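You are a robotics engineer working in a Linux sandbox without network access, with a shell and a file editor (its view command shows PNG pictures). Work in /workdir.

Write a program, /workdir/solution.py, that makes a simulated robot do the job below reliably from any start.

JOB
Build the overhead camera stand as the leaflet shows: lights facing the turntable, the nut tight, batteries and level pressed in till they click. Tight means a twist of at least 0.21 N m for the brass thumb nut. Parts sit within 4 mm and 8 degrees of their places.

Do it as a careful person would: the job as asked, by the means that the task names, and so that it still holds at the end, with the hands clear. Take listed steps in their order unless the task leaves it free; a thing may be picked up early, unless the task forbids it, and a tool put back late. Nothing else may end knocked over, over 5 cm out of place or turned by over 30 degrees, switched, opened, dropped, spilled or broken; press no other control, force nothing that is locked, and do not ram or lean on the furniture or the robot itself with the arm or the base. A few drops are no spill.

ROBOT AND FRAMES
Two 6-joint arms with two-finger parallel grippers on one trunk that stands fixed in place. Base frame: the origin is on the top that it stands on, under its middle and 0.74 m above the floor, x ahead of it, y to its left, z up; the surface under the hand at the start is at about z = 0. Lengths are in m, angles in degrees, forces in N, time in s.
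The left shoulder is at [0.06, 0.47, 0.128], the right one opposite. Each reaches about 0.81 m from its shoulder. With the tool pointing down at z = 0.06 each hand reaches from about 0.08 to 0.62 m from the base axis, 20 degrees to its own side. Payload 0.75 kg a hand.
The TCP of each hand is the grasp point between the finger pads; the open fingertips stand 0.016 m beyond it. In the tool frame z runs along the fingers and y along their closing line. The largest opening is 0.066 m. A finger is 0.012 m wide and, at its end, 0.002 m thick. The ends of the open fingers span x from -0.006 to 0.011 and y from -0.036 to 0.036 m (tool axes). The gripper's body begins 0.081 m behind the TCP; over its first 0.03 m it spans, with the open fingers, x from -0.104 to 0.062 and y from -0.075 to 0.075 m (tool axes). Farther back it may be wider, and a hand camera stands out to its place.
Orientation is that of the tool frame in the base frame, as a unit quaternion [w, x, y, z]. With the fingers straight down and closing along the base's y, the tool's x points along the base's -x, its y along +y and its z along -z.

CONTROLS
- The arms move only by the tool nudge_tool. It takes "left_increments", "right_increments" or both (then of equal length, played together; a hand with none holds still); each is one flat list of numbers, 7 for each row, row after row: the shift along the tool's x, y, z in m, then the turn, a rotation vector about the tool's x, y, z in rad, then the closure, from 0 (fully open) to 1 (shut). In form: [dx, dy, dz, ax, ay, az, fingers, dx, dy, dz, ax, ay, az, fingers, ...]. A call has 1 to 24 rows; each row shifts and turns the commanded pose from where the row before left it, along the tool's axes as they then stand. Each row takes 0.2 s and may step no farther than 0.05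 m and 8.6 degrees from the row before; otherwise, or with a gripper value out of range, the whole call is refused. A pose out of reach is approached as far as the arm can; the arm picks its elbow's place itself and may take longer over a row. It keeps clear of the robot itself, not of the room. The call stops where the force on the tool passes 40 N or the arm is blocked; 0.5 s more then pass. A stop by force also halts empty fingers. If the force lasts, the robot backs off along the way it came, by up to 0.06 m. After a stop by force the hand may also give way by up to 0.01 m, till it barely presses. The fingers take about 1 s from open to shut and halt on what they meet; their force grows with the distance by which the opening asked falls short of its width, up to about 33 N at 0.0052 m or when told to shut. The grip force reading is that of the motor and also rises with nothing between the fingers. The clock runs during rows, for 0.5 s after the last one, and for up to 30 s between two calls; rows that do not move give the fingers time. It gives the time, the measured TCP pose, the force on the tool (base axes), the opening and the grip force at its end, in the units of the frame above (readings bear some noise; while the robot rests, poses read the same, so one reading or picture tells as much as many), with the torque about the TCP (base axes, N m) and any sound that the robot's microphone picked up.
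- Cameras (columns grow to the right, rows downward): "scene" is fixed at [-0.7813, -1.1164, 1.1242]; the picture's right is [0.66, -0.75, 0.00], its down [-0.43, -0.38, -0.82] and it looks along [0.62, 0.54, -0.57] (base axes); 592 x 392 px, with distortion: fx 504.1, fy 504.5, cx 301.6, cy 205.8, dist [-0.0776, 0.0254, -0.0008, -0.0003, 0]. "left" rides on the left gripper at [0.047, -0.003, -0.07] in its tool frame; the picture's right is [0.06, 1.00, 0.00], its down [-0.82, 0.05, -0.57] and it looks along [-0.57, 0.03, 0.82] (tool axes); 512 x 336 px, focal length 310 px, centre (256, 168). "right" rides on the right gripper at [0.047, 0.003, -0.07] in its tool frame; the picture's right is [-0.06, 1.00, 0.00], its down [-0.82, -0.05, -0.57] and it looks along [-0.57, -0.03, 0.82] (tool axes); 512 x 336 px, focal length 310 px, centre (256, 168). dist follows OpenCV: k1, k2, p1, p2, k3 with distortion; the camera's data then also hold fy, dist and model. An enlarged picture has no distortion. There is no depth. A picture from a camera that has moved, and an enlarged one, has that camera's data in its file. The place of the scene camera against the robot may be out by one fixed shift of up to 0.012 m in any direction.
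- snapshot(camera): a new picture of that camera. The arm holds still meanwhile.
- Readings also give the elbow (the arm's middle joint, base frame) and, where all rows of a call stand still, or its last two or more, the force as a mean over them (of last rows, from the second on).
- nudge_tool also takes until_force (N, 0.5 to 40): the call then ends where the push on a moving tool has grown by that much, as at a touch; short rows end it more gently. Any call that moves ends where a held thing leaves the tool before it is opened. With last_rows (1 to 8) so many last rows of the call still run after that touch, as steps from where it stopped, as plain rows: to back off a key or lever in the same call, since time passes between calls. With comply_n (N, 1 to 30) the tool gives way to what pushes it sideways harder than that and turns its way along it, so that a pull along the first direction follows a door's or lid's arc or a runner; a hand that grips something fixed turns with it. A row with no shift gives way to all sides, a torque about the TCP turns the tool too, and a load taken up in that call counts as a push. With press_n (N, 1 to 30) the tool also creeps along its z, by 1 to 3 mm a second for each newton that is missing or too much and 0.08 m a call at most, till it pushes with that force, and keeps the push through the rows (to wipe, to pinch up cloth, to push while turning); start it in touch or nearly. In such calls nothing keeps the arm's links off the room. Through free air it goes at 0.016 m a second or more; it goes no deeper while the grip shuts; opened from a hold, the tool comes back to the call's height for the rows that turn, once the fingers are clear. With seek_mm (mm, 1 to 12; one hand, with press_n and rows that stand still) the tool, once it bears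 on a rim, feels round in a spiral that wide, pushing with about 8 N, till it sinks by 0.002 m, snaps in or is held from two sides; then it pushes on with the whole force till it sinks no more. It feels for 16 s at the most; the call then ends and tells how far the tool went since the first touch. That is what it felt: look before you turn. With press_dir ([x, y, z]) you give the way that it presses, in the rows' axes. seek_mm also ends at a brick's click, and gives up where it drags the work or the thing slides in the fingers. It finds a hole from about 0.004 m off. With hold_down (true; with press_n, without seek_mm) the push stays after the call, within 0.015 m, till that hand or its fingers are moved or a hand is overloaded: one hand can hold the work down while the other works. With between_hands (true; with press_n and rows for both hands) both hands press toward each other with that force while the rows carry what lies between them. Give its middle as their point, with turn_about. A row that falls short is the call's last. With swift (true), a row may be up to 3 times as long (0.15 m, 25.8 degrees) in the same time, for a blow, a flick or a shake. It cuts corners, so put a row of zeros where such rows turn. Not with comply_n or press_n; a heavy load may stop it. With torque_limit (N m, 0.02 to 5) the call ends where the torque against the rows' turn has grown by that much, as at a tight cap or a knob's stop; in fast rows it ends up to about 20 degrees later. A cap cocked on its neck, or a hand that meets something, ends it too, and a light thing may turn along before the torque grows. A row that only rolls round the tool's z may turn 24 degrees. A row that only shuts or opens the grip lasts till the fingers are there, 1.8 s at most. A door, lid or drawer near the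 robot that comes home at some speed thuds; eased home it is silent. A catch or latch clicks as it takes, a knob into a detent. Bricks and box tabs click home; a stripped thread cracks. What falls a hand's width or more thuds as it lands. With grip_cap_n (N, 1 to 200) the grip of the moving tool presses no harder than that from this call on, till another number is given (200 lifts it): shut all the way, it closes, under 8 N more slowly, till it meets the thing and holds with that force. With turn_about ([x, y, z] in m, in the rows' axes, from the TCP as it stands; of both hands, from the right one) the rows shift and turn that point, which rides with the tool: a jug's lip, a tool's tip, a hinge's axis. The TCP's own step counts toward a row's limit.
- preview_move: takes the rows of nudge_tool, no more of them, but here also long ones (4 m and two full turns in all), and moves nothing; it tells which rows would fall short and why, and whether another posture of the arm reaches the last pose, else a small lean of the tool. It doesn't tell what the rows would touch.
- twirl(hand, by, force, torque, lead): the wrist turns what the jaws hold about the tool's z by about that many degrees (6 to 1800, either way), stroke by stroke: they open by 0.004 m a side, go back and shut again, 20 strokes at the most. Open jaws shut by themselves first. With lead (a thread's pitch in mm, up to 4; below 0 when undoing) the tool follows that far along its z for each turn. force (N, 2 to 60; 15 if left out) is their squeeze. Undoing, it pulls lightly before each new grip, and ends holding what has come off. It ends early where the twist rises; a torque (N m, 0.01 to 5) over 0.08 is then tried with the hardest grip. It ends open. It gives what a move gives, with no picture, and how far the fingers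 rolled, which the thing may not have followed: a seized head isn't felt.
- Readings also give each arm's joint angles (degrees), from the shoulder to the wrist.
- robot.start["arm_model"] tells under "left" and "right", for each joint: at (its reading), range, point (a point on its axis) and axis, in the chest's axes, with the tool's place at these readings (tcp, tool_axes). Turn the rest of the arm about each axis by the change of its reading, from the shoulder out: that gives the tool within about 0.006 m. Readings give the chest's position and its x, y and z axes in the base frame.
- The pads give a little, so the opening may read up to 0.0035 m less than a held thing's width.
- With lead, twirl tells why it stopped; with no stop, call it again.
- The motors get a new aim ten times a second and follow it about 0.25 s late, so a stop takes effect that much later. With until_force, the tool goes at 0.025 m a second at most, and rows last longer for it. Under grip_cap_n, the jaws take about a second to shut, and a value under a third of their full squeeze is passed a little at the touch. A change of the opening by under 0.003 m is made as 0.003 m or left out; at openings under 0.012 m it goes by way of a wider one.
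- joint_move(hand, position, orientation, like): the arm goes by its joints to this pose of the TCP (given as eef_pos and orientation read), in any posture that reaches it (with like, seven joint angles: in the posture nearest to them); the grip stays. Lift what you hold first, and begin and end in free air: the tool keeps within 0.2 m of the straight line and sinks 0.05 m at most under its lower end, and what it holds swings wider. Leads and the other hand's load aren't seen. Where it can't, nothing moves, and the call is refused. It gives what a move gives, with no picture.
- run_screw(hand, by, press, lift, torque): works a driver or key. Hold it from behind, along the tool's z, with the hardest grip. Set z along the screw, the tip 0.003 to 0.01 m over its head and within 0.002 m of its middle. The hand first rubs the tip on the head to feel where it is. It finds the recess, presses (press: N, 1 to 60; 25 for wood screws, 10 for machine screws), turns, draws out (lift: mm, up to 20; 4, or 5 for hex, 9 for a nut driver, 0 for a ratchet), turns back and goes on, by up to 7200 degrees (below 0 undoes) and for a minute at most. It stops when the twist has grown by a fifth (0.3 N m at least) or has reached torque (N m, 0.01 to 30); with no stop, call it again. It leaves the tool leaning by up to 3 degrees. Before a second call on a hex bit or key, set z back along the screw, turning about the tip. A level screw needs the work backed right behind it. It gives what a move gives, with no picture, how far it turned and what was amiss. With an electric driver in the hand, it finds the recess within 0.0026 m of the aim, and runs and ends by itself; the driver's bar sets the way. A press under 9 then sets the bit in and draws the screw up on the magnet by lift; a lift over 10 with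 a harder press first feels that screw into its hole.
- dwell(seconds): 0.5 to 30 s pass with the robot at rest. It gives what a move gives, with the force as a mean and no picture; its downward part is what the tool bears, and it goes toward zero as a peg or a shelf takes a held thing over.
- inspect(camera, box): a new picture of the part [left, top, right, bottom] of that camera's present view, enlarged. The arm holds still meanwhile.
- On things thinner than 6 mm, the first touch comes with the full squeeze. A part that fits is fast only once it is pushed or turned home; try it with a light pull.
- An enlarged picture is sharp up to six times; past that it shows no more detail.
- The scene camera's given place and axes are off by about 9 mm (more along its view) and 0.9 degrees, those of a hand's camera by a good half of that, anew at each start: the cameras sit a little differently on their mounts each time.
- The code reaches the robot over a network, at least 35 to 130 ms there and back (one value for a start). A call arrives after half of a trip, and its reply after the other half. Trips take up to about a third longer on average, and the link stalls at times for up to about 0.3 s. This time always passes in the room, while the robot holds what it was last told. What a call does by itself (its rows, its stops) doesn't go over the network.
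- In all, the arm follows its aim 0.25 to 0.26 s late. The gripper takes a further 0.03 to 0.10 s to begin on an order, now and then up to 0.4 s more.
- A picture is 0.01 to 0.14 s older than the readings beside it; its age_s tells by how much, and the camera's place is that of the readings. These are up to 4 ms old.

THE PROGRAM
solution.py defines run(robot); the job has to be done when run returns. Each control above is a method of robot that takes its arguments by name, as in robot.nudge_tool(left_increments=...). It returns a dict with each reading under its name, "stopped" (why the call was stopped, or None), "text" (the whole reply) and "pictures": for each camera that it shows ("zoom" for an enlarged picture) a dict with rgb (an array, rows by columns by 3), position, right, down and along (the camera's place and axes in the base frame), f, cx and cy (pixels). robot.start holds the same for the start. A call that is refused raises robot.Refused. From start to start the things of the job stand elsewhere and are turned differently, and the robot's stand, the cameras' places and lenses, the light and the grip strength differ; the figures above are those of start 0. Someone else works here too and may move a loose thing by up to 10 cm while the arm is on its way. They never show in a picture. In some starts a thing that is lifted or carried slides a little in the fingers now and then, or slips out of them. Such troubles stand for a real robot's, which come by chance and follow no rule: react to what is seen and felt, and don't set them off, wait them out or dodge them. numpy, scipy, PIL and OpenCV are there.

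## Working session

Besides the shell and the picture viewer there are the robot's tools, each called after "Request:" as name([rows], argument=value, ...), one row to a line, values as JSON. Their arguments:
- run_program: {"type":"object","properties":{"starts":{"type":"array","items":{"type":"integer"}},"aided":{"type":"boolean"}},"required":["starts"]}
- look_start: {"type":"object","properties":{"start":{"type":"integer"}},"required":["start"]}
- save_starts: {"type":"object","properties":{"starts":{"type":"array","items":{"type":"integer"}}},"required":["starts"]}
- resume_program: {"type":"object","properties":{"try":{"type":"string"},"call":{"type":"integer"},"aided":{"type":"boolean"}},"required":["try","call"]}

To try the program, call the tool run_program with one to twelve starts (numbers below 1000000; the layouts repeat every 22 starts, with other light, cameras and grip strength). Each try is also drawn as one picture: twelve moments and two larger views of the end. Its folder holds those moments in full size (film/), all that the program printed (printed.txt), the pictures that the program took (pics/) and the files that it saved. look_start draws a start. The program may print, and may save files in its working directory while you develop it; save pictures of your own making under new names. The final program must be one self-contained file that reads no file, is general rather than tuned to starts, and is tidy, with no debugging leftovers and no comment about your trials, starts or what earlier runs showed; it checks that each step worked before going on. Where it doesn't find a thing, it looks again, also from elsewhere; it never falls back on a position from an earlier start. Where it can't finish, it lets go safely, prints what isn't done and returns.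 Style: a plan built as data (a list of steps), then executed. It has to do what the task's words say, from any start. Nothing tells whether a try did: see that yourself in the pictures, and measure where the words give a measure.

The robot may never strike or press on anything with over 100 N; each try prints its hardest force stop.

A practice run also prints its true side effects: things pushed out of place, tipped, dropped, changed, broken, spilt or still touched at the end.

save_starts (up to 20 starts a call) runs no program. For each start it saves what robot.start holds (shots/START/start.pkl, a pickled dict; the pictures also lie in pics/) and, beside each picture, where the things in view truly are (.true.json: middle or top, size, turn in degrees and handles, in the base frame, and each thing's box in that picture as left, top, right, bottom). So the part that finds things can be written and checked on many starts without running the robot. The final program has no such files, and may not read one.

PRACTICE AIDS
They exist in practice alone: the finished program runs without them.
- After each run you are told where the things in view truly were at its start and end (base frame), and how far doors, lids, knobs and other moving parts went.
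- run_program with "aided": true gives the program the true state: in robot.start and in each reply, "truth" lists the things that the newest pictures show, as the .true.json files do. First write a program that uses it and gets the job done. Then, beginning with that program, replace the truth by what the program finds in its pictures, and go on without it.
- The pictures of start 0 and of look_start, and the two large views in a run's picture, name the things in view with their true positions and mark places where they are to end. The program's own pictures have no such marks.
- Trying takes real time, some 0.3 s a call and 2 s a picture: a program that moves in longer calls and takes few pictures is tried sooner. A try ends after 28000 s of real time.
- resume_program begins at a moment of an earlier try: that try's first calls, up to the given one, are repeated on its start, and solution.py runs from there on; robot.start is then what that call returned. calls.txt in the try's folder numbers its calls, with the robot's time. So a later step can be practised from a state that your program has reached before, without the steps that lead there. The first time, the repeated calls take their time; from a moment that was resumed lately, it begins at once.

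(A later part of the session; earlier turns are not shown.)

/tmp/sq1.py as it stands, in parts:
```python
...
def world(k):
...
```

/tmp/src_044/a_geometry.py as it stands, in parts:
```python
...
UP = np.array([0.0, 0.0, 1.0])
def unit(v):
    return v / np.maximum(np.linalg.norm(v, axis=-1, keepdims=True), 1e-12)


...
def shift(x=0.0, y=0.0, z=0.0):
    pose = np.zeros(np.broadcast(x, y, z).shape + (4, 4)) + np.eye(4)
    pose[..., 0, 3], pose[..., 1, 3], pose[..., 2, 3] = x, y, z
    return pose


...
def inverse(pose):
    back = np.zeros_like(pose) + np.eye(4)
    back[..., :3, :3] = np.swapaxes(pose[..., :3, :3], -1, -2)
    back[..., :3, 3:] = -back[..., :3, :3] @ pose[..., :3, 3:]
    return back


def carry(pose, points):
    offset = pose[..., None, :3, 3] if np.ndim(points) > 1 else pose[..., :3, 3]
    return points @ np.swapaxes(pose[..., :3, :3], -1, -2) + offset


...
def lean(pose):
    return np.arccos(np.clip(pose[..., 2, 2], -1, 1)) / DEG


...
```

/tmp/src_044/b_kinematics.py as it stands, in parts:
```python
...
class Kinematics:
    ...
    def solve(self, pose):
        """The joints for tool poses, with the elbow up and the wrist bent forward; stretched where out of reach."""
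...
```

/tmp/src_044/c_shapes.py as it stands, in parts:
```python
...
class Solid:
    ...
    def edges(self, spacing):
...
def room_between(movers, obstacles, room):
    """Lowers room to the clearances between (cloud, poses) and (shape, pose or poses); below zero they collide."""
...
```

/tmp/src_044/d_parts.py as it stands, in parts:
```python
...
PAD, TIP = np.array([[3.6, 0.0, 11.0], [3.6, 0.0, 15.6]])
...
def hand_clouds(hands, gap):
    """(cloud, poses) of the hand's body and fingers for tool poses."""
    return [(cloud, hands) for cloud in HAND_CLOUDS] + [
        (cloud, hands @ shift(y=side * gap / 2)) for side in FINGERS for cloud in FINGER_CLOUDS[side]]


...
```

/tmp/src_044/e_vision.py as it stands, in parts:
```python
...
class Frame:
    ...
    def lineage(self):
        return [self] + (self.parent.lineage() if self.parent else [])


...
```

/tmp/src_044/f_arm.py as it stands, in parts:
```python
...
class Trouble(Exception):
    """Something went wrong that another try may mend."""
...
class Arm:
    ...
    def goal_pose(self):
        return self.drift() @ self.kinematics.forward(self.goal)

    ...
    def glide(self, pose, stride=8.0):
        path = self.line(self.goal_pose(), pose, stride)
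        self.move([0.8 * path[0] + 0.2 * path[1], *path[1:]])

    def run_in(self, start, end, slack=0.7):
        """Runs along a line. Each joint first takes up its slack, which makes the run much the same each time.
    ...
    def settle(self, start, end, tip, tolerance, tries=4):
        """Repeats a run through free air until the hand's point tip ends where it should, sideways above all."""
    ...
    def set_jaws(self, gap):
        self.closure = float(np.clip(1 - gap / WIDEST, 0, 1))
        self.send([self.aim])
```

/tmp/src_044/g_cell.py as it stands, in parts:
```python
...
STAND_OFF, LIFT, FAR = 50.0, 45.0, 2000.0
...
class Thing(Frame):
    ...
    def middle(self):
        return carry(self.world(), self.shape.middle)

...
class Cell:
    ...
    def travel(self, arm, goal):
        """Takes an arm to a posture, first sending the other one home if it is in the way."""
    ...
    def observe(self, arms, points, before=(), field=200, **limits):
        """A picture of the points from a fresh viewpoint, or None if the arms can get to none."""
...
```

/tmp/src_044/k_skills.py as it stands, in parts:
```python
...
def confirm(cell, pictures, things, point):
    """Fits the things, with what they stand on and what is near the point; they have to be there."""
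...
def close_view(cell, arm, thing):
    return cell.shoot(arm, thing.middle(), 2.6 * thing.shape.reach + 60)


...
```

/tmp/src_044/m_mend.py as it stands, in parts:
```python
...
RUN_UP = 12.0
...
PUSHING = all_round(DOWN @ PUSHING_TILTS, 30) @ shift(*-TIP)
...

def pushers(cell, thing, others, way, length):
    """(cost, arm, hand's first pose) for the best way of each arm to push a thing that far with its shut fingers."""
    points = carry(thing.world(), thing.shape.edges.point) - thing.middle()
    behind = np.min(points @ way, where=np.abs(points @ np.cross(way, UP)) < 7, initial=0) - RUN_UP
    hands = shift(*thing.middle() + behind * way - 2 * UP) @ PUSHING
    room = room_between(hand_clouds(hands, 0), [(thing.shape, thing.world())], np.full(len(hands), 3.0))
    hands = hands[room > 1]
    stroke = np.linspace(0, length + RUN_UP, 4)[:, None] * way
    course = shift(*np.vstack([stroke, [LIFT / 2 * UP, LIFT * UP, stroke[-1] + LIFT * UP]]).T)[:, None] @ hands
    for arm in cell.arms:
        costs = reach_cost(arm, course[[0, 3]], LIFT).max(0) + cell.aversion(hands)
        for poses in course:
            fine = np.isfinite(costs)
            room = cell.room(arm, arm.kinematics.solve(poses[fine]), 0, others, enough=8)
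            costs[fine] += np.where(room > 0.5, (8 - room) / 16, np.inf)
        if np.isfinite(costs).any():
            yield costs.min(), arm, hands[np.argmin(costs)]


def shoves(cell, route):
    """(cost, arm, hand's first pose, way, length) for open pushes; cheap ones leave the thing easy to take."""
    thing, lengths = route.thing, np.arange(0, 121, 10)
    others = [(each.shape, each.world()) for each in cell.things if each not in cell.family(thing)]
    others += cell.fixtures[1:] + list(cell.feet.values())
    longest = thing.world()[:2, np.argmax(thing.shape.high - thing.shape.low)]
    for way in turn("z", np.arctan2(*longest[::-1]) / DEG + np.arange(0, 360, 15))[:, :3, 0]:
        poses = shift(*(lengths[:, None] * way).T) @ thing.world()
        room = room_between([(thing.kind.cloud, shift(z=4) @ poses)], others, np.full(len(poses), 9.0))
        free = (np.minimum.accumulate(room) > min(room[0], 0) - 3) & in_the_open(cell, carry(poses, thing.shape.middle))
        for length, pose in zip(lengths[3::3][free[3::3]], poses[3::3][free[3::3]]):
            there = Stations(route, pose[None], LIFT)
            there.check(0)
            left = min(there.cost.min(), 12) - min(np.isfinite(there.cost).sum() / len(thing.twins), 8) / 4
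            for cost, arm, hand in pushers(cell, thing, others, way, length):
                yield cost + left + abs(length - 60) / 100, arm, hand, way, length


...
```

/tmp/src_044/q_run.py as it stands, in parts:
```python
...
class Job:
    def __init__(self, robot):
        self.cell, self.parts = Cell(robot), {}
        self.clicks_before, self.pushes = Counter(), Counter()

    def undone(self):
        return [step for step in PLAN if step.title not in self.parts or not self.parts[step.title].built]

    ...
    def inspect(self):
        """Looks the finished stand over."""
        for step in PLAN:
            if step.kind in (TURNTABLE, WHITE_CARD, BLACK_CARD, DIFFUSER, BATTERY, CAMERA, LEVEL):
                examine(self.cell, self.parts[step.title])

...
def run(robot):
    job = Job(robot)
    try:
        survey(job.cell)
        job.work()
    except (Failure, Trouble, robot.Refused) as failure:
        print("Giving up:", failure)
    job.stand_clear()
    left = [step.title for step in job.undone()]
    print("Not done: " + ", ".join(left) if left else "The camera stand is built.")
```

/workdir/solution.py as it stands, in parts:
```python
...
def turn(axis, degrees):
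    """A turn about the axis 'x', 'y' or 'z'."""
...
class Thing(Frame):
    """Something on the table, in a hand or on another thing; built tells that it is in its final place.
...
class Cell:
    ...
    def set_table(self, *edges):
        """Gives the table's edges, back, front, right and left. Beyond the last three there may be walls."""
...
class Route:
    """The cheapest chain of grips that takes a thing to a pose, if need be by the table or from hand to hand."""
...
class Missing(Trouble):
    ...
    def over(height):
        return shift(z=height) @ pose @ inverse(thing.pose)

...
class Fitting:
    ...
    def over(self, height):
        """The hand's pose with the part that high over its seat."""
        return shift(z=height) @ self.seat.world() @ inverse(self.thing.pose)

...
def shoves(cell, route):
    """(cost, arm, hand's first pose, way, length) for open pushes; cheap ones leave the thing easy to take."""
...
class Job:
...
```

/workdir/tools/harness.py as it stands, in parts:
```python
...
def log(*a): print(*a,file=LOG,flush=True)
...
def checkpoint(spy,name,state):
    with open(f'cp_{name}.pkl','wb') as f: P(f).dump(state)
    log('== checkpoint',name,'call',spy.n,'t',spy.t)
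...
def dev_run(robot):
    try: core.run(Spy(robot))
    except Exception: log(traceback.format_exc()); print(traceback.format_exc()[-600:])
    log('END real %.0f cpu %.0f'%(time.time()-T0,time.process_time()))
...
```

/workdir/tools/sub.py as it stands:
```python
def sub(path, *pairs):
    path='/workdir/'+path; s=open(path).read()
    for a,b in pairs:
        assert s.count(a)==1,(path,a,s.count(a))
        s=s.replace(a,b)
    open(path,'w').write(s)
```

```bash
cd /workdir && python3 - <<'E'
import sys; sys.path.insert(0,'tools')
from sub import sub
sub('src/m_mend.py',
('''def pushers(cell, thing, others, way, length):
    """(cost, arm, hand's first pose) for the best way of each arm to push a thing that far with its shut fingers."""
    points = carry(thing.world(), thing.shape.edges.point) - thing.middle()
    behind = np.min(points @ way, where=np.abs(points @ np.cross(way, UP)) < 7, initial=0) - RUN_UP
    hands = shift(*thing.middle() + behind * way - 2 * UP) @ PUSHING
    room = room_between(hand_clouds(hands, 0), [(thing.shape, thing.world())], np.full(len(hands), 3.0))
    hands = hands[room > 1]
    stroke = np.linspace(0, length + RUN_UP, 4)[:, None] * way
''','''def hands_behind(thing, way):
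    """Poses of a hand from which its shut fingers can push a thing that way."""
    points = carry(thing.world(), thing.shape.edges.point) - thing.middle()
    behind = np.min(points @ way, where=np.abs(points @ np.cross(way, UP)) < 7, initial=0) - RUN_UP
    hands = shift(*thing.middle() + behind * way - 2 * UP) @ PUSHING
    return hands[room_between(hand_clouds(hands, 0), [(thing.shape, thing.world())], np.full(len(hands), 3.0)) > 1]


def pushers(cell, hands, others, run):
    """(cost, arm, hand's first pose) for the best of the poses from which each arm can make that run."""
    stroke = np.linspace(0, 1, 4)[:, None] * run
'''),
('in pushers(cell, thing, others, way, length):','in pushers(cell, hands_behind(thing, way), others, (length + RUN_UP) * way):'))
E
cat > src/n_tray.py <<'E'
# ---------------------------------------------------------------- centring the camera over the turntable

TRAY, TRAY_WIDTH, TRAY_RUN_UP = np.array([0, 105, 8]), 64, 26.0
FINGER_END = np.array([4.8, 1.9, 0])


def tray_aside(cell, bracket):
    """Measures how far the camera's tray lies to one side of the base's middle line, along the arm's own x."""
    points, pictures = np.vstack([carry(each.world(), each.shape.corners) for each in bracket.lineage()]), []
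    for _ in range(3):
        pictures += filter(None, [cell.observe(cell.arms, points, pictures, 400, distances=(260, 350))])
    confirm(cell, pictures, [bracket], bracket.middle())
    return -carry(inverse(cell.base.world()) @ bracket.world(), TRAY)[0]


def nudge_tray(cell, bracket, distance):
    """Pushes the camera's tray that far along the arm's x with the end of the shut fingers."""
    way, family = np.sign(distance) * bracket.world()[:3, 0], cell.family(bracket)
    short = TRAY_WIDTH / 2 + np.abs(way @ PUSHING[:, :3, :3]) @ FINGER_END + TRAY_RUN_UP
    hands = shift(*(carry(bracket.world(), TRAY) - short[:, None] * way).T) @ PUSHING
    touching = hand_clouds(shift(*(TRAY_RUN_UP - 5) * way) @ hands, 0)
    room = room_between(touching, [(each.shape, each.world()) for each in family], np.full(len(hands), 5.0))
    others = [(each.shape, each.world()) for each in cell.things if each not in family] + cell.fixtures
    choices = list(pushers(cell, hands[room > 4], others, (TRAY_RUN_UP + abs(distance)) * way))
    if not choices:
        raise Trouble("no hand can push the camera's tray")
    _, arm, hand = min(choices, key=lambda choice: choice[0])
    hold = inverse(bracket.world()) @ hand

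    def beyond(length):
        return shift(*(TRAY_RUN_UP + length) * way) @ bracket.world() @ hold

    arm.set_jaws(0)
    cell.travel(arm, arm.kinematics.solve(shift(z=LIFT) @ hand))
    confirm(cell, [close_view(cell, arm, bracket)], [bracket], bracket.middle())
    arm.settle(beyond(-TRAY_RUN_UP), beyond(-6), TIP, 0.7)
    arm.run_in(beyond(-TRAY_RUN_UP), beyond(abs(distance)))
    arm.glide(beyond(-TRAY_RUN_UP))
    arm.glide(shift(z=LIFT) @ arm.goal_pose())
E
cat > /tmp/sq2.py <<'E'
import sys; sys.path.insert(0,'/tmp')
from sq1 import *
import core
class Stop(Exception): pass
for k in range(22):
    out=[]
    for d in (6,-6):
        cell,parts,b=world(k); br=parts['arm']
        def p2(cell,hands,others,run,_p=pushers):
            c=list(_p(cell,hands,others,run)); 
            if c:
                cost,arm,h=min(c,key=lambda c:c[0]); room=cell.room(arm,arm.kinematics.solve(shift(*run)@h)[None],0,others,enough=30)[0]
                out.append('%d cand cost %.1f %s tilt %.0f yway %.2f room %.0f'%(len(hands),cost,arm.hand,180-lean(h),abs(h[:3,1]@unit(run)),room))
            else: out.append('NONE of %d'%len(hands))
            raise Stop
        core.pushers=p2
        try: nudge_tray(cell,br,d)
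        except Stop: pass
    print(k,b['yaw'],' | '.join(out))
E
cat tools/core.py | head -20; python3 /tmp/sq2.py
```

```text
"""dev: load src modules (a..upto) into one namespace"""
import glob, os, pickle, sys, json
import numpy as np, cv2
from PIL import Image
np.set_printoptions(precision=2,suppress=True,linewidth=200)
for _f in sorted(glob.glob('/workdir/src/[a-z]_*.py')):
    exec(compile(open(_f).read(),_f,'exec'),globals())
def overlay(pic, sightings, scale=2, gamma=0.6, crop=None):
    im=(255*(pic.rgb/255.)**gamma).astype(np.uint8)
    im=cv2.resize(im,None,fx=scale,fy=scale,interpolation=cv2.INTER_CUBIC)
    cols=[(255,0,0),(0,255,0),(0,120,255),(255,255,0),(255,0,255),(0,255,255)]
    k=0
    for s in sightings:
        if s.picture is not pic or not s.fitted: continue
        t=s.find_trace(sightings)
        for u,v in t.pixel:
            x,y=int((u+.5)*scale),int((v+.5)*scale)
            im[y:y+1,x:x+1]=cols[k%6]
            if scale>=2: im[y:y+2,x:x+2]=cols[k%6]
        k+=1
0 -88.0 25 cand cost 0.7 right tilt 20 yway 0.03 room 30 | 25 cand cost 1.0 left tilt 22 yway 0.82 room 30
1 -158.0 22 cand cost 0.7 right tilt 20 yway 0.14 room 30 | 22 cand cost 2.3 right tilt 40 yway 0.79 room 29
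2 -92.0 25 cand cost 0.7 right tilt 20 yway 0.03 room 30 | 25 cand cost 0.7 left tilt 20 yway 0.03 room 30
3 19.0 24 cand cost 2.8 right tilt 40 yway 0.75 room 30 | 24 cand cost 0.7 right tilt 20 yway 0.19 room 30
4 -90.0 26 cand cost 1.9 left tilt 20 yway 0.50 room 30 | 26 cand cost 0.8 left tilt 20 yway 0.00 room 30
5 87.0 25 cand cost 0.7 left tilt 22 yway 0.78 room 30 | 25 cand cost 1.2 right tilt 22 yway 0.83 room 30
6 -90.0 26 cand cost 0.7 right tilt 20 yway 0.00 room 30 | 26 cand cost 0.7 left tilt 22 yway 0.80 room 30
7 -77.0 24 cand cost 1.1 right tilt 20 yway 0.22 room 30 | 24 cand cost 0.7 left tilt 20 yway 0.29 room 30
8 -90.0 26 cand cost 1.2 right tilt 22 yway 0.80 room 30 | 26 cand cost 0.7 left tilt 20 yway 0.00 room 30
9 -84.0 26 cand cost 0.7 right tilt 20 yway 0.10 room 30 | 26 cand cost 0.7 left tilt 22 yway 0.85 room 30
10 -94.0 25 cand cost 0.7 right tilt 20 yway 0.07 room 30 | 25 cand cost 0.9 left tilt 22 yway 0.77 room 30
11 -90.0 26 cand cost 0.7 right tilt 20 yway 0.00 room 30 | 26 cand cost 0.7 left tilt 20 yway 0.00 room 30
12 -93.0 25 cand cost 0.7 right tilt 20 yway 0.05 room 30 | 25 cand cost 0.7 left tilt 20 yway 0.05 room 30
13 -88.0 25 cand cost 0.8 right tilt 20 yway 0.03 room 30 | 25 cand cost 2.2 left tilt 40 yway 0.47 room 30
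14 -93.0 25 cand cost 0.7 right tilt 20 yway 0.05 room 30 | 25 cand cost 0.7 left tilt 20 yway 0.05 room 30
15 4.0 25 cand cost 1.5 left tilt 20 yway 0.44 room 30 | 25 cand cost 0.7 left tilt 20 yway 0.56 room 30
16 -94.0 25 cand cost 2.0 right tilt 40 yway 0.07 room 30 | 25 cand cost 0.7 left tilt 20 yway 0.07 room 30
17 -90.0 26 cand cost 1.3 right tilt 22 yway 0.80 room 30 | 26 cand cost 0.7 left tilt 20 yway 0.00 room 30
18 -86.0 25 cand cost 0.7 right tilt 20 yway 0.07 room 30 | 25 cand cost 2.0 left tilt 40 yway 0.07 room 30
19 91.0 25 cand cost 2.3 right tilt 40 yway 0.86 room 28 | 25 cand cost 0.8 right tilt 20 yway 0.02 room 30
20 2.0 25 cand cost 2.3 left tilt 40 yway 0.85 room 28 | 25 cand cost 0.8 right tilt 20 yway 0.47 room 30
21 -94.0 25 cand cost 0.7 right tilt 20 yway 0.07 room 30 | 25 cand cost 0.7 left tilt 20 yway 0.07 room 30
```

```bash
cd /workdir && sed -i 's/hands\[room > 4\]/hands[room > 4.5]/' src/n_tray.py && cat >> src/n_tray.py <<'E'


def centre_tray(cell, bracket):
    """The column and the arm have play, and the nut drags the arm round. Nudges the tray back over the turntable.

    The tray springs back a little, so each push goes farther by what the last one fell short.
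    """
    aside, extra = tray_aside(cell, bracket), 1.0
    for _ in range(5):
        if abs(aside) < 1.3:
            break
        sense = -np.sign(aside)
        nudge_tray(cell, bracket, sense * (abs(aside) + extra))
        aside = tray_aside(cell, bracket)
        extra = np.clip(extra - 0.8 * sense * aside, 0, 7)
    print(f"The camera lies {abs(aside):.1f} mm to the side of its place.")
E
python3 /tmp/sq2.py | grep -c NONE
cat > tools/dev_tray.py <<'E'
import os; os.environ['OMP_NUM_THREADS']=os.environ['OPENBLAS_NUM_THREADS']='1'
import sys; sys.path.insert(0,'/workdir/tools')
import harness, core, numpy as np
from harness import log
def truth_line(cell):
    def newest(n): return next((t for T in cell.robot.truths[::-1][:4] for t in T if t['name']==n),None)
    b=newest('stand base')
    if not b: return 'no base'
    out=['base %s %s'%(b['centre'][:2],b['yaw'])]; R=core.turn('z',b['yaw'])[:3,:3]
    for n in('small camera','brass thumb nut','camera arm','camera column'):
        t=newest(n)
        if t: v=(np.array(t['centre'])-b['centre'])*1000@R; out.append('%s x%.1f y%.1f yaw%d'%(n.split()[-1],-v[0],v[1],(t['yaw']-b['yaw']+45)%90-45))
    return ' | '.join(out)
_ta=core.tray_aside
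def tray_aside(cell,br):
    a=_ta(cell,br); rel=core.inverse(cell.base.world())@br.world()
    log('  ASIDE %.1f root %.1f'%(a,-rel[0,3]),'TRUTH',truth_line(cell),'call',cell.robot.n); return a
core.tray_aside=tray_aside
_nt=core.nudge_tray
def nudge_tray(cell,br,d): log('  NUDGE %.1f'%d); _nt(cell,br,d)
core.nudge_tray=nudge_tray
def trial(job):
    cell,br=job.cell,job.parts['arm']
    harness.checkpoint(cell.robot,'tray_%d'%cell.robot.n,job)
    core.centre_tray(cell,br)
    for d in(8,-8):
        log('  DISTURB'); core.nudge_tray(cell,br,d); core.centre_tray(cell,br)
def run(robot):
    core.PLAN=[s for s in core.PLAN if s.title in('column','arm','nut','camera','level')]
    core.Job.inspect=trial; harness.SAVE[0]=True
    harness.dev_run(robot)
E
cp tools/dev_tray.py solution.py
```

```text
0
```

Request:
run_program(starts=[139,117,121,113,125,111], aided=true)

```text
start 139: the program ran to its end; ended at 1533 s after 878 calls; force stops 0; side effects: none; picture: runs/049_start139/film.png
truly, at the start (base frame, m): stand base middle [0.339, 0.047, 0.031], turned -77.0 degrees; turntable middle [0.271, -0.226, 0.014], turned -86.0 degrees; camera column middle [0.257, 0.477, 0.1], turned -93.0 degrees; camera arm middle [0.214, 0.299, 0.009], turned -89.0 degrees; small camera middle [0.408, -0.22, 0.025], turned -19.0 degrees; light post middle [0.202, 0.48, 0.046], turned -93.0 degrees; panel light middle [0.332, 0.587, 0.025], turned -94.0 degrees; daylight diffuser middle [0.21, -0.376, 0.038], turned -78.0 degrees; light post middle [0.312, 0.474, 0.046], turned -93.0 degrees; panel light middle [0.457, 0.298, 0.025], turned -109.0 degrees; daylight diffuser middle [0.253, -0.367, 0.038], turned -78.0 degrees; white bounce card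 middle [0.296, -0.358, 0.049], turned -78.0 degrees; black bounce card middle [0.339, -0.348, 0.049], turned -78.0 degrees; brass thumb nut middle [0.1, -0.272, 0.008], turned 157.0 degrees; bubble level middle [0.405, -0.301, 0.008], turned -1.0 degrees; light battery middle [0.516, 0.448, 0.007], turned -168.0 degrees
truly, at the end (base frame, m): stand base middle [0.339, 0.047, 0.031], turned -77.0 degrees; turntable middle [0.271, -0.226, 0.014], turned -86.0 degrees; camera column middle [0.413, 0.065, 0.105], turned 103.0 degrees; camera arm middle [0.356, 0.051, 0.179], turned -77.0 degrees; small camera middle [0.309, 0.041, 0.185], turned -76.0 degrees; light post middle [0.202, 0.48, 0.046], turned -93.0 degrees; panel light middle [0.332, 0.587, 0.025], turned -94.0 degrees; daylight diffuser middle [0.21, -0.376, 0.038], turned -78.0 degrees; light post middle [0.312, 0.474, 0.046], turned -93.0 degrees; panel light middle [0.457, 0.298, 0.025], turned -109.0 degrees; daylight diffuser middle [0.253, -0.367, 0.038], turned -78.0 degrees; white bounce card middle [0.296, -0.358, 0.049], turned -78.0 degrees; black bounce card middle [0.339, -0.348, 0.049], turned -78.0 degrees; brass thumb nut middle [0.411, 0.065, 0.192], turned 20.0 degrees; bubble level middle [0.363, 0.053, 0.191], turned -73.0 degrees; light battery middle [0.516, 0.448, 0.007], turned -168.0 degrees
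The nut holds a twist of 0.41 N m.
Trouble: the bubble level is not where it was
The level clicked in.
The camera lies 0.6 mm to the side of its place.
The camera lies 0.3 mm to the side of its place.
The camera lies 0.0 mm to the side of its place.
The camera stand is built.

start 117: the program ran to its end; ended at 1424 s after 830 calls; force stops 0; side effects: none; picture: runs/049_start117/film.png
truly, at the start (base frame, m): stand base middle [0.339, 0.047, 0.031], turned -77.0 degrees; turntable middle [0.271, -0.226, 0.014], turned -86.0 degrees; camera column middle [0.257, 0.477, 0.1], turned -93.0 degrees; camera arm middle [0.214, 0.299, 0.009], turned -89.0 degrees; small camera middle [0.408, -0.22, 0.025], turned -19.0 degrees; light post middle [0.202, 0.48, 0.046], turned -93.0 degrees; panel light middle [0.332, 0.587, 0.025], turned -94.0 degrees; daylight diffuser middle [0.21, -0.376, 0.038], turned -78.0 degrees; light post middle [0.312, 0.474, 0.046], turned -93.0 degrees; panel light middle [0.457, 0.298, 0.025], turned -109.0 degrees; daylight diffuser middle [0.253, -0.367, 0.038], turned -78.0 degrees; white bounce card middle [0.296, -0.358, 0.049], turned -78.0 degrees; black bounce card middle [0.339, -0.348, 0.049], turned -78.0 degrees; brass thumb nut middle [0.1, -0.272, 0.008], turned 157.0 degrees; bubble level middle [0.405, -0.301, 0.008], turned -1.0 degrees; light battery middle [0.516, 0.448, 0.007], turned -168.0 degrees
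truly, at the end (base frame, m): stand base middle [0.339, 0.047, 0.031], turned -77.0 degrees; turntable middle [0.271, -0.226, 0.014], turned -86.0 degrees; camera column middle [0.413, 0.065, 0.105], turned 103.0 degrees; camera arm middle [0.356, 0.051, 0.179], turned -76.0 degrees; small camera middle [0.31, 0.04, 0.185], turned -76.0 degrees; light post middle [0.201, 0.48, 0.046], turned -93.0 degrees; panel light middle [0.332, 0.587, 0.025], turned -94.0 degrees; daylight diffuser middle [0.21, -0.376, 0.038], turned -78.0 degrees; light post middle [0.311, 0.474, 0.046], turned -93.0 degrees; panel light middle [0.457, 0.298, 0.025], turned -109.0 degrees; daylight diffuser middle [0.253, -0.367, 0.038], turned -78.0 degrees; white bounce card middle [0.296, -0.358, 0.049], turned -78.0 degrees; black bounce card middle [0.339, -0.348, 0.049], turned -78.0 degrees; brass thumb nut middle [0.411, 0.065, 0.192], turned 27.0 degrees; bubble level middle [0.363, 0.053, 0.191], turned -88.0 degrees; light battery middle [0.516, 0.448, 0.007], turned -168.0 degrees
The nut holds a twist of 0.34 N m.
The level clicked in.
The camera lies 1.0 mm to the side of its place.
The camera lies 1.1 mm to the side of its place.
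The camera lies 0.6 mm to the side of its place.
The camera stand is built.

start 121: the program ran to its end; ended at 1514 s after 870 calls; force stops 0; side effects: none; picture: runs/049_start121/film.png
truly, at the start (base frame, m): stand base middle [0.268, 0.03, 0.031], turned -90.0 degrees; turntable middle [0.245, -0.23, 0.014], turned -97.0 degrees; camera column middle [0.291, 0.384, 0.1], turned -84.0 degrees; camera arm middle [0.089, 0.269, 0.009], turned 2.0 degrees; small camera middle [0.418, -0.253, 0.025], turned -176.0 degrees; light post middle [0.236, 0.378, 0.046], turned -84.0 degrees; panel light middle [0.172, 0.293, 0.025], turned -85.0 degrees; daylight diffuser middle [0.272, -0.425, 0.038], turned -59.0 degrees; light post middle [0.346, 0.39, 0.046], turned -84.0 degrees; panel light middle [0.423, 0.267, 0.025], turned 146.0 degrees; daylight diffuser middle [0.31, -0.402, 0.038], turned -59.0 degrees; white bounce card middle [0.348, -0.38, 0.049], turned -59.0 degrees; black bounce card middle [0.385, -0.357, 0.049], turned -59.0 degrees; brass thumb nut middle [0.037, -0.306, 0.008], turned -180.0 degrees; bubble level middle [0.092, -0.23, 0.008], turned -6.0 degrees; light battery middle [0.277, 0.248, 0.007], turned -76.0 degrees
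truly, at the end (base frame, m): stand base middle [0.267, 0.03, 0.031], turned -90.0 degrees; turntable middle [0.245, -0.23, 0.014], turned -97.0 degrees; camera column middle [0.344, 0.031, 0.105], turned 180.0 degrees; camera arm middle [0.286, 0.031, 0.179], turned -90.0 degrees; small camera middle [0.237, 0.031, 0.185], turned 90.0 degrees; light post middle [0.236, 0.379, 0.046], turned -84.0 degrees; panel light middle [0.172, 0.293, 0.025], turned -85.0 degrees; daylight diffuser middle [0.272, -0.425, 0.038], turned -59.0 degrees; light post middle [0.345, 0.39, 0.046], turned -84.0 degrees; panel light middle [0.423, 0.267, 0.025], turned 146.0 degrees; daylight diffuser middle [0.31, -0.402, 0.038], turned -59.0 degrees; white bounce card middle [0.348, -0.38, 0.049], turned -59.0 degrees; black bounce card middle [0.385, -0.357, 0.049], turned -59.0 degrees; brass thumb nut middle [0.342, 0.032, 0.192], turned -22.0 degrees; bubble level middle [0.292, 0.031, 0.191], turned 178.0 degrees; light battery middle [0.277, 0.248, 0.007], turned -76.0 degrees
The nut holds a twist of 0.30 N m.
Trouble: the small camera is not where it was
The level clicked in.
The camera lies 1.1 mm to the side of its place.
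The camera lies 0.8 mm to the side of its place.
The camera lies 0.9 mm to the side of its place.
The camera stand is built.

start 113: the program ran to its end; ended at 1216 s after 724 calls; force stops 0; side effects: none; picture: runs/049_start113/film.png
truly, at the start (base frame, m): stand base middle [0.258, -0.057, 0.031], turned 19.0 degrees; turntable middle [0.179, -0.339, 0.014], turned -14.0 degrees; camera column middle [0.278, 0.339, 0.1], turned -95.0 degrees; camera arm middle [0.338, 0.17, 0.009], turned -86.0 degrees; small camera middle [0.311, -0.509, 0.025], turned 61.0 degrees; light post middle [0.223, 0.344, 0.046], turned -95.0 degrees; panel light middle [0.354, 0.427, 0.025], turned -85.0 degrees; daylight diffuser middle [0.308, -0.404, 0.038], turned -92.0 degrees; panel light middle [0.573, 0.234, 0.025], turned 0.0 degrees; daylight diffuser middle [0.352, -0.406, 0.038], turned -92.0 degrees; white bounce card middle [0.396, -0.407, 0.049], turned -92.0 degrees; black bounce card middle [0.439, -0.409, 0.049], turned -92.0 degrees; brass thumb nut middle [0.349, -0.288, 0.008], turned 166.0 degrees; bubble level middle [0.533, -0.307, 0.008], turned 126.0 degrees; light battery middle [0.473, 0.142, 0.007], turned -178.0 degrees; light battery middle [0.091, 0.24, 0.007], turned 58.0 degrees
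truly, at the end (base frame, m): stand base middle [0.258, -0.057, 0.031], turned 19.0 degrees; turntable middle [0.179, -0.339, 0.014], turned -14.0 degrees; camera column middle [0.234, 0.015, 0.105], turned -161.0 degrees; camera arm middle [0.252, -0.04, 0.179], turned 18.0 degrees; small camera middle [0.267, -0.085, 0.185], turned -163.0 degrees; light post middle [0.223, 0.344, 0.046], turned -95.0 degrees; daylight diffuser middle [0.308, -0.404, 0.038], turned -92.0 degrees; panel light middle [0.573, 0.234, 0.025], turned 0.0 degrees; daylight diffuser middle [0.352, -0.406, 0.038], turned -92.0 degrees; white bounce card middle [0.396, -0.407, 0.049], turned -92.0 degrees; black bounce card middle [0.439, -0.409, 0.049], turned -92.0 degrees; brass thumb nut middle [0.235, 0.014, 0.192], turned -3.0 degrees; bubble level middle [0.25, -0.033, 0.191], turned 133.0 degrees; light battery middle [0.473, 0.142, 0.007], turned -178.0 degrees; card block middle [0.374, -0.406, 0.014], turned -92.0 degrees
The nut holds a twist of 0.40 N m.
The level clicked in.
The camera lies 0.8 mm to the side of its place.
The camera lies 1.0 mm to the side of its place.
The camera lies 0.5 mm to the side of its place.
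The camera stand is built.

start 125: the program ran to its end; ended at 1390 s after 767 calls; force stops 0; side effects: none; picture: runs/049_start125/film.png
truly, at the start (base frame, m): stand base middle [0.267, 0.122, 0.031], turned 4.0 degrees; turntable middle [0.289, -0.128, 0.014], turned 73.0 degrees; camera column middle [0.361, 0.495, 0.1], turned -74.0 degrees; camera arm middle [0.42, 0.304, 0.009], turned -109.0 degrees; small camera middle [0.124, -0.124, 0.025], turned 161.0 degrees; light post middle [0.308, 0.48, 0.046], turned -74.0 degrees; panel light middle [0.208, 0.541, 0.025], turned -126.0 degrees; daylight diffuser middle [0.198, -0.308, 0.038], turned -110.0 degrees; light post middle [0.413, 0.51, 0.046], turned -74.0 degrees; panel light middle [0.231, 0.293, 0.025], turned 49.0 degrees; daylight diffuser middle [0.239, -0.323, 0.038], turned -110.0 degrees; white bounce card middle [0.281, -0.338, 0.049], turned -110.0 degrees; black bounce card middle [0.322, -0.353, 0.049], turned -110.0 degrees; brass thumb nut middle [0.189, -0.032, 0.008], turned 4.0 degrees; bubble level middle [0.462, -0.395, 0.008], turned 113.0 degrees; light battery middle [0.427, -0.048, 0.007], turned -7.0 degrees
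truly, at the end (base frame, m): stand base middle [0.267, 0.122, 0.031], turned 4.0 degrees; turntable middle [0.289, -0.128, 0.014], turned 73.0 degrees; camera column middle [0.262, 0.198, 0.105], turned -176.0 degrees; camera arm middle [0.266, 0.14, 0.179], turned 3.0 degrees; small camera middle [0.269, 0.092, 0.185], turned -176.0 degrees; light post middle [0.307, 0.48, 0.046], turned -74.0 degrees; panel light middle [0.208, 0.541, 0.025], turned -126.0 degrees; daylight diffuser middle [0.198, -0.308, 0.038], turned -110.0 degrees; light post middle [0.413, 0.51, 0.046], turned -74.0 degrees; panel light middle [0.231, 0.293, 0.025], turned 49.0 degrees; daylight diffuser middle [0.239, -0.323, 0.038], turned -110.0 degrees; white bounce card middle [0.281, -0.338, 0.049], turned -110.0 degrees; black bounce card middle [0.322, -0.353, 0.049], turned -110.0 degrees; brass thumb nut middle [0.262, 0.196, 0.192], turned -46.0 degrees; bubble level middle [0.266, 0.147, 0.191], turned -104.0 degrees; light battery middle [0.427, -0.048, 0.007], turned -7.0 degrees
The nut holds a twist of 0.40 N m.
The level clicked in.
The camera lies 0.2 mm to the side of its place.
The camera lies 0.2 mm to the side of its place.
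The camera lies 0.2 mm to the side of its place.
The camera stand is built.

start 111: the program ran to its end; ended at 1232 s after 735 calls; force stops 0; side effects: none; picture: runs/049_start111/film.png
truly, at the start (base frame, m): stand base middle [0.249, -0.118, 0.031], turned -158.0 degrees; turntable middle [0.4, -0.369, 0.014], turned 47.0 degrees; camera column middle [0.352, 0.288, 0.1], turned -88.0 degrees; camera arm middle [0.131, 0.128, 0.009], turned 157.0 degrees; small camera middle [0.474, -0.198, 0.025], turned -92.0 degrees; light post middle [0.297, 0.287, 0.046], turned -88.0 degrees; panel light middle [0.183, 0.306, 0.025], turned -79.0 degrees; daylight diffuser middle [0.29, -0.54, 0.038], turned -87.0 degrees; light post middle [0.407, 0.29, 0.046], turned -88.0 degrees; panel light middle [0.385, 0.157, 0.025], turned -109.0 degrees; daylight diffuser middle [0.334, -0.538, 0.038], turned -87.0 degrees; white bounce card middle [0.378, -0.536, 0.049], turned -87.0 degrees; black bounce card middle [0.422, -0.533, 0.049], turned -87.0 degrees; brass thumb nut middle [0.464, -0.106, 0.008], turned 79.0 degrees; bubble level middle [0.295, -0.38, 0.008], turned -109.0 degrees; light battery middle [0.254, 0.189, 0.007], turned 164.0 degrees
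truly, at the end (base frame, m): stand base middle [0.249, -0.118, 0.031], turned -158.0 degrees; turntable middle [0.4, -0.369, 0.014], turned 47.0 degrees; camera column middle [0.276, -0.189, 0.105], turned -68.0 degrees; camera arm middle [0.254, -0.135, 0.179], turned -159.0 degrees; small camera middle [0.236, -0.091, 0.185], turned -159.0 degrees; light post middle [0.296, 0.287, 0.046], turned -88.0 degrees; panel light middle [0.183, 0.306, 0.025], turned -79.0 degrees; daylight diffuser middle [0.29, -0.54, 0.038], turned -87.0 degrees; light post middle [0.406, 0.29, 0.046], turned -88.0 degrees; panel light middle [0.385, 0.157, 0.025], turned -109.0 degrees; daylight diffuser middle [0.334, -0.538, 0.038], turned -87.0 degrees; white bounce card middle [0.378, -0.536, 0.049], turned -87.0 degrees; black bounce card middle [0.422, -0.533, 0.049], turned -87.0 degrees; brass thumb nut middle [0.275, -0.188, 0.192], turned -176.0 degrees; bubble level middle [0.257, -0.141, 0.191], turned 145.0 degrees; light battery middle [0.254, 0.189, 0.007], turned 164.0 degrees
The nut holds a twist of 0.35 N m.
The level clicked in.
The camera lies 0.7 mm to the side of its place.
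The camera lies 0.7 mm to the side of its place.
The camera lies 1.3 mm to the side of its place.
The camera stand is built.
```

```bash
cd /workdir; for s in 139 117 121 113 125 111; do echo "== $s"; awk '/checkpoint tray/{p=1} p' runs/049_start$s/log.txt | grep -E "ASIDE|NUDGE|DISTURB|TROUBLE|FAIL|  !" | sed -E 's/TRUTH base \[([^]]*)\] (-?[0-9.]+)/[\1 \2]/; s/ y-?[0-9.]+//g; s/ call [0-9]+//; s/ \| column x[-0-9.]+/ col/; s/ \| arm x[-0-9.]+/ arm/' | awk '/NUDGE|DISTURB/{printf "%s",$0; next}{print}' | cut -c1-170; done
```

```text
== 139
  ASIDE 2.0 root 0.8 [0.339, 0.047 -77.0] | camera x1.9 yaw0 | nut x1.3 yaw6 arm yaw0 col yaw0
  NUDGE -3.0  ASIDE -0.6 root -1.6 [0.339, 0.047 -77.0] | camera x-0.1 yaw0 | nut x-1.8 yaw6 arm yaw0 col yaw0
  DISTURB  NUDGE 8.0  ASIDE 2.4 root 1.6 [0.339, 0.047 -77.0] | camera x2.9 yaw0 | nut x2.3 yaw6 arm yaw0 col yaw0
  NUDGE -3.4  ASIDE -0.3 root -1.2 [0.339, 0.047 -77.0] | camera x-0.1 yaw0 | nut x-0.8 yaw6 arm yaw0 col yaw0
  DISTURB  NUDGE -8.0  ASIDE -2.2 root -1.4 [0.339, 0.047 -77.0] | camera x-2.2 yaw1 | nut x-1.8 yaw7 arm yaw0 col yaw0
  NUDGE 3.2  ASIDE 0.0 root 0.7 [0.339, 0.047 -77.0] | camera x0.9 yaw1 | nut x1.3 yaw7 arm yaw0 col yaw0
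== 117
  ASIDE 3.9 root 1.3 [0.339, 0.047 -77.0] | camera x3.8 yaw-2 | nut x1.3 yaw11 arm yaw-1 col yaw0
  NUDGE -4.9  ASIDE 1.0 root -1.3 [0.339, 0.047 -77.0] | camera x0.9 yaw-2 | nut x-1.8 yaw11 arm yaw-1 col yaw0
  DISTURB  NUDGE 8.0  ASIDE 4.1 root 1.7 [0.339, 0.047 -77.0] | camera x4.8 yaw-2 | nut x2.3 yaw11 arm yaw-1 col yaw0
  NUDGE -5.1  ASIDE 1.1 root -1.4 [0.339, 0.047 -77.0] | camera x0.9 yaw-2 | nut x-1.8 yaw11 arm yaw-1 col yaw0
  DISTURB  NUDGE -8.0  ASIDE -3.3 root -1.6 [0.339, 0.047 -77.0] | camera x-3.2 yaw1 | nut x-1.8 yaw14 arm yaw1 col yaw0
  NUDGE 4.3  ASIDE -0.6 root 1.4 [0.339, 0.047 -77.0] | camera x-0.3 yaw1 | nut x1.3 yaw14 arm yaw1 col yaw0
== 121
  ASIDE 4.4 root 1.9 [0.267, 0.03 -90.0] | camera x4.0 yaw-1 | nut x3.0 yaw-24 arm yaw-1 col yaw0
  NUDGE -5.4  ASIDE 1.1 root -1.3 [0.267, 0.03 -90.0] | camera x1.0 yaw-1 | nut x-1.0 yaw-23 arm yaw-1 col yaw0
  DISTURB  NUDGE 8.0  ASIDE 4.0 root 1.4 [0.267, 0.03 -90.0] | camera x3.0 yaw-1 | nut x2.0 yaw-23 arm yaw-1 col yaw0
  NUDGE -5.0  ASIDE 0.8 root -1.7 [0.267, 0.03 -90.0] | camera x0.0 yaw-1 | nut x-2.0 yaw-23 arm yaw-1 col yaw0
  DISTURB  NUDGE -8.0  ASIDE -1.7 root -1.6 [0.267, 0.03 -90.0] | camera x-2.0 yaw0 | nut x-1.0 yaw-22 arm yaw0 col yaw0
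  NUDGE 2.7  ASIDE 0.9 root 1.2 [0.267, 0.03 -90.0] | camera x1.0 yaw0 | nut x2.0 yaw-22 arm yaw0 col yaw0
== 113
  ASIDE 3.9 root 1.7 [0.258, -0.057 19.0] | camera x3.8 yaw-2 | nut x1.8 yaw-22 arm yaw-1 col yaw0
  NUDGE -4.9  ASIDE 0.8 root -1.1 [0.258, -0.057 19.0] | camera x0.6 yaw-2 | nut x-1.4 yaw-22 arm yaw-1 col yaw0
  DISTURB  NUDGE 8.0  ASIDE 3.8 root 1.8 [0.258, -0.057 19.0] | camera x3.8 yaw-2 | nut x2.7 yaw-22 arm yaw-1 col yaw0
  NUDGE -4.8  ASIDE 1.0 root -0.9 [0.258, -0.057 19.0] | camera x0.6 yaw-2 | nut x-0.4 yaw-22 arm yaw-1 col yaw0
  DISTURB  NUDGE -8.0  ASIDE 0.5 root -1.3 [0.258, -0.057 19.0] | camera x0.6 yaw-2 | nut x-1.4 yaw-22 arm yaw-1 col yaw0
== 125
  ASIDE 0.2 root -0.3 [0.267, 0.122 4.0] | camera x0.1 yaw-1 | nut x-0.2 yaw40 arm yaw-1 col yaw0
  DISTURB  NUDGE 8.0  ASIDE 1.3 root 0.9 [0.267, 0.122 4.0] | camera x1.2 yaw-1 | nut x0.8 yaw40 arm yaw-1 col yaw0
  NUDGE -2.3  ASIDE -0.2 root -0.9 [0.267, 0.122 4.0] | camera x-0.9 yaw-1 | nut x-1.2 yaw40 arm yaw-1 col yaw0
  DISTURB  NUDGE -8.0  ASIDE -1.6 root -2.0 [0.267, 0.122 4.0] | camera x-1.9 yaw-1 | nut x-2.2 yaw40 arm yaw-1 col yaw0
  NUDGE 2.6  ASIDE 1.3 root 0.9 [0.267, 0.122 4.0] | camera x1.2 yaw-1 | nut x0.8 yaw40 arm yaw-1 col yaw0
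  NUDGE -1.3  ASIDE 0.2 root -0.3 [0.267, 0.122 4.0] | camera x0.1 yaw0 | nut x-0.2 yaw40 arm yaw-1 col yaw0
== 111
  ASIDE 0.7 root -0.4 [0.249, -0.118 -158.0] | camera x0.3 yaw-1 | nut x-0.8 yaw-18 arm yaw-1 col yaw0
  DISTURB  NUDGE 8.0  ASIDE 2.6 root 1.3 [0.249, -0.118 -158.0] | camera x1.6 yaw-1 | nut x1.4 yaw-18 arm yaw-1 col yaw0
  NUDGE -3.6  ASIDE -0.7 root -1.5 [0.249, -0.118 -158.0] | camera x-1.0 yaw-1 | nut x-2.1 yaw-18 arm yaw-1 col yaw0
  DISTURB  NUDGE -8.0  ASIDE -1.3 root -1.8 [0.249, -0.118 -158.0] | camera x-1.9 yaw-1 | nut x-2.1 yaw-18 arm yaw-1 col yaw0
```

```bash
cd /workdir && for s in 139 117 121 113 125 111; do awk '/checkpoint tray/{p=1} p' runs/049_start$s/log.txt | grep -E "^   see" | grep -o " arm [0-9.]*/[0-9]*" | tr -d '\n' | sed 's/ arm//g' | cut -c1-200; echo; done
for s in 139 117 113 125; do awk '/checkpoint tray/{p=1} p' runs/049_start$s/log.txt | grep -E "settle|NUDGE|  run " | awk '/settle/{getline n; print prev " -> " $3 " calls, miss" $6 $7 $8 $9 " | push run" n} /NUDGE/{prev=$0}' | cut -c1-120; done
python3 - <<'E'
import sys; sys.path.insert(0,'/workdir/tools')
from sub import sub
sub('src/n_tray.py',
('''    """The column and the arm have play, and the nut drags the arm round. Nudges the tray back over the turntable.

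    The tray springs back a little, so each push goes farther by what the last one fell short.
    """
    aside, extra = tray_aside(cell, bracket), 1.0
    for _ in range(5):
        if abs(aside) < 1.3:
            break
''','''    """Nudges the tray over the turntable, for the column and the arm have play. Tells whether it is there.

    The tray springs back a little, so each push goes farther by what the last one fell short.
    """
    aside, extra = tray_aside(cell, bracket), 1.0
    for tolerance in (1.3, 1.6, 1.8, 2.0, 2.0):
        if abs(aside) < tolerance:
            break
'''),
('''    print(f"The camera lies {abs(aside):.1f} mm to the side of its place.")
''','''    print(f"The camera lies {abs(aside):.1f} mm to the side of its place.")
    return abs(aside) < 2.5
'''))
sub('src/q_run.py',
('self.cell, self.parts = Cell(robot), {}','self.cell, self.parts, self.centred = Cell(robot), {}, False'),
('''        """Looks the finished stand over."""
''','''        """Centres the camera and looks the finished stand over."""
        self.centred = centre_tray(self.cell, self.parts["arm"])
'''),
('left = [step.title for step in job.undone()]','left = [step.title for step in job.undone()] + ([] if job.centred else ["centring the camera"])'))
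E
cat src/head.txt; python3 tools/build.py; awk 'length>120' solution.py | wc -l; python3 -m pyflakes solution.py 2>&1 | head; diff keep_044.py solution.py | grep -c '^[<>]'
```

```text
 0.82/1600 0.86/730 0.83/1613 0.87/439 0.84/1478 0.81/690 0.82/1557 0.80/732 0.82/1544 0.87/436 0.82/1440

 0.87/1613 0.90/721 0.89/1590 0.93/385 0.87/1533 0.91/721 0.89/1600 0.91/699 0.89/1602 0.93/394 0.88/1514

 0.88/1486 0.93/712 0.93/1663 0.88/704 0.87/1476 0.94/629 0.93/1526 0.93/701 0.93/1524 0.87/777 0.90/1499

 0.90/1158 0.92/439 0.89/1626 0.86/1016 0.92/1307 0.88/393 0.91/1513 0.89/483 0.91/1516

 0.93/1514 0.94/907 0.93/1603 0.95/633 0.92/1544 0.95/632 0.94/1532 0.94/936 0.93/1599 0.93/581 0.94/1540

 0.90/1631 0.85/695 0.83/1572 0.85/1311 0.86/1770 0.81/1141 0.85/1863

  NUDGE -3.0 -> 2 calls, miss[0.130.080.13]ang | push run      run [-0.1  1.6 -1. ]
  NUDGE 8.0 -> 8 calls, miss[-0.22-0.950.12]ang | push run      run [ 4.2 -3.2  0.7]
  NUDGE -3.4 -> 2 calls, miss[-0.231.17-0.12]ang | push run      run [ 0.7  0.8 -0.7]
  NUDGE -8.0 -> 8 calls, miss[-0.08-0.44-0.27]ang | push run      run [2.3 4.9 0.7]
  NUDGE 3.2 -> 8 calls, miss[0.61.31-0.49] | push run      run [ 1.8 -1.1  0.4]
  NUDGE -4.9 -> 8 calls, miss[-0.57-0.28-0.63]ang | push run      run [ 1.3  1.5 -0.5]
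  NUDGE 8.0 -> 6 calls, miss[-0.090.2-0.36]ang | push run      run [ 5.1 -3.9 -1. ]
  NUDGE -5.1 -> 6 calls, miss[-0.410.61-0.08]ang | push run      run [ 1.6  1.5 -0.4]
  NUDGE -8.0 -> 4 calls, miss[0.26-0.36-0.16] | push run      run [ 1.5  3.5 -1.5]
  NUDGE 4.3 -> 6 calls, miss[0.06-0.420.16] | push run      run [ 3.4 -2.  -1.6]
  NUDGE -4.9 -> 4 calls, miss[-0.250.10.39]ang | push run      run [-3.1  1.3 -0.3]
  NUDGE 8.0 -> 8 calls, miss[-0.82-0.45-0.61]ang | push run      run [4.5 1.9 0.7]
  NUDGE -4.8 -> 4 calls, miss[-0.390.16-0.07]ang | push run      run [-2.7 -0.3 -0.1]
  NUDGE -8.0 -> 2 calls, miss[-1.32-0.290.15]ang | push run      run [-6.7  1.6 -0.6]
  NUDGE 8.0 -> 8 calls, miss[0.58-0.1-0.33] | push run      run [4.4 2.  0.9]
  NUDGE -2.3 -> 4 calls, miss[0.42-0.10.06] | push run      run [-1.6 -1.2  0.6]
  NUDGE -8.0 -> 8 calls, miss[-0.771.12-0.83]ang | push run      run [-6.3 -1.8 -0.5]
  NUDGE 2.6 -> 4 calls, miss[-0.110.180.43]ang | push run      run [1.  0.3 0. ]
  NUDGE -1.3 -> 8 calls, miss[0.080.32-0.33] | push run      run [-1.1 -1.   0.2]
"""Builds the overhead camera stand. Lengths are in mm, angles in degrees."""
0
python3.13: No module named pyflakes
80
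```

```bash
cd /workdir && cat > /tmp/sq3.py <<'E'
import os; os.environ['OMP_NUM_THREADS']='1'
import sys,pickle,importlib.util,numpy as np
def load(p):
    s=importlib.util.spec_from_file_location('m'+p[-6:-3],p); m=importlib.util.module_from_spec(s); s.loader.exec_module(m); return m
class R:
    def __init__(s,st): s.start=st
res=[]
for p in('/workdir/keep_044.py','/workdir/solution.py'):
    m=load(p); cell=m.Cell(R(pickle.load(open('/workdir/shots/0/start.pkl','rb')))); cell.set_table(-150,650,-700,700)
    cell.base=m.Thing(m.BASE,m.shift(309,-63)@m.turn('z',-88)); rack=m.Thing(m.RACK,m.shift(330,-400))
    th=m.Thing(m.LEVEL,m.shift(381,-400)); cell.things=[cell.base,rack,th]
    route=m.Route(cell,th,m.shift(336,-63,183),35,False)
    c=list(m.shoves(cell,route)); res.append([(round(float(x[0]),6),x[1].hand,int(x[4]),x[2].round(4).tolist()) for x in c])
print(len(res[0]),len(res[1]),res[0]==res[1])
E
python3 /tmp/sq3.py; cp solution.py keep_050.py; rm -rf /tmp/src_050; cp -r src /tmp/src_050; diff keep_044.py solution.py | grep '^>' | cut -c3-
```

```text
16 16 True
def hands_behind(thing, way):
    """Poses of a hand from which its shut fingers can push a thing that way."""
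    return hands[room_between(hand_clouds(hands, 0), [(thing.shape, thing.world())], np.full(len(hands), 3.0)) > 1]


def pushers(cell, hands, others, run):
    """(cost, arm, hand's first pose) for the best of the poses from which each arm can make that run."""
    stroke = np.linspace(0, 1, 4)[:, None] * run
            for cost, arm, hand in pushers(cell, hands_behind(thing, way), others, (length + RUN_UP) * way):
# ---------------------------------------------------------------- centring the camera over the turntable

TRAY, TRAY_WIDTH, TRAY_RUN_UP = np.array([0, 105, 8]), 64, 26.0
FINGER_END = np.array([4.8, 1.9, 0])


def tray_aside(cell, bracket):
    """Measures how far the camera's tray lies to one side of the base's middle line, along the arm's own x."""
    points, pictures = np.vstack([carry(each.world(), each.shape.corners) for each in bracket.lineage()]), []
    for _ in range(3):
        pictures += filter(None, [cell.observe(cell.arms, points, pictures, 400, distances=(260, 350))])
    confirm(cell, pictures, [bracket], bracket.middle())
    return -carry(inverse(cell.base.world()) @ bracket.world(), TRAY)[0]


def nudge_tray(cell, bracket, distance):
    """Pushes the camera's tray that far along the arm's x with the end of the shut fingers."""
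    way, family = np.sign(distance) * bracket.world()[:3, 0], cell.family(bracket)
    short = TRAY_WIDTH / 2 + np.abs(way @ PUSHING[:, :3, :3]) @ FINGER_END + TRAY_RUN_UP
    hands = shift(*(carry(bracket.world(), TRAY) - short[:, None] * way).T) @ PUSHING
    touching = hand_clouds(shift(*(TRAY_RUN_UP - 5) * way) @ hands, 0)
    room = room_between(touching, [(each.shape, each.world()) for each in family], np.full(len(hands), 5.0))
    others = [(each.shape, each.world()) for each in cell.things if each not in family] + cell.fixtures
    choices = list(pushers(cell, hands[room > 4.5], others, (TRAY_RUN_UP + abs(distance)) * way))
    if not choices:
        raise Trouble("no hand can push the camera's tray")
    _, arm, hand = min(choices, key=lambda choice: choice[0])
    hold = inverse(bracket.world()) @ hand

    def beyond(length):
        return shift(*(TRAY_RUN_UP + length) * way) @ bracket.world() @ hold

    arm.set_jaws(0)
    cell.travel(arm, arm.kinematics.solve(shift(z=LIFT) @ hand))
    confirm(cell, [close_view(cell, arm, bracket)], [bracket], bracket.middle())
    arm.settle(beyond(-TRAY_RUN_UP), beyond(-6), TIP, 0.7)
    arm.run_in(beyond(-TRAY_RUN_UP), beyond(abs(distance)))
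    arm.glide(beyond(-TRAY_RUN_UP))
    arm.glide(shift(z=LIFT) @ arm.goal_pose())


def centre_tray(cell, bracket):
    """Nudges the tray over the turntable, for the column and the arm have play. Tells whether it is there.

    The tray springs back a little, so each push goes farther by what the last one fell short.
    """
    aside, extra = tray_aside(cell, bracket), 1.0
    for tolerance in (1.3, 1.6, 1.8, 2.0, 2.0):
        if abs(aside) < tolerance:
            break
        sense = -np.sign(aside)
        nudge_tray(cell, bracket, sense * (abs(aside) + extra))
        aside = tray_aside(cell, bracket)
        extra = np.clip(extra - 0.8 * sense * aside, 0, 7)
    print(f"The camera lies {abs(aside):.1f} mm to the side of its place.")
    return abs(aside) < 2.5


        self.cell, self.parts, self.centred = Cell(robot), {}, False
        """Centres the camera and looks the finished stand over."""
        self.centred = centre_tray(self.cell, self.parts["arm"])
    left = [step.title for step in job.undone()] + ([] if job.centred else ["centring the camera"])
```

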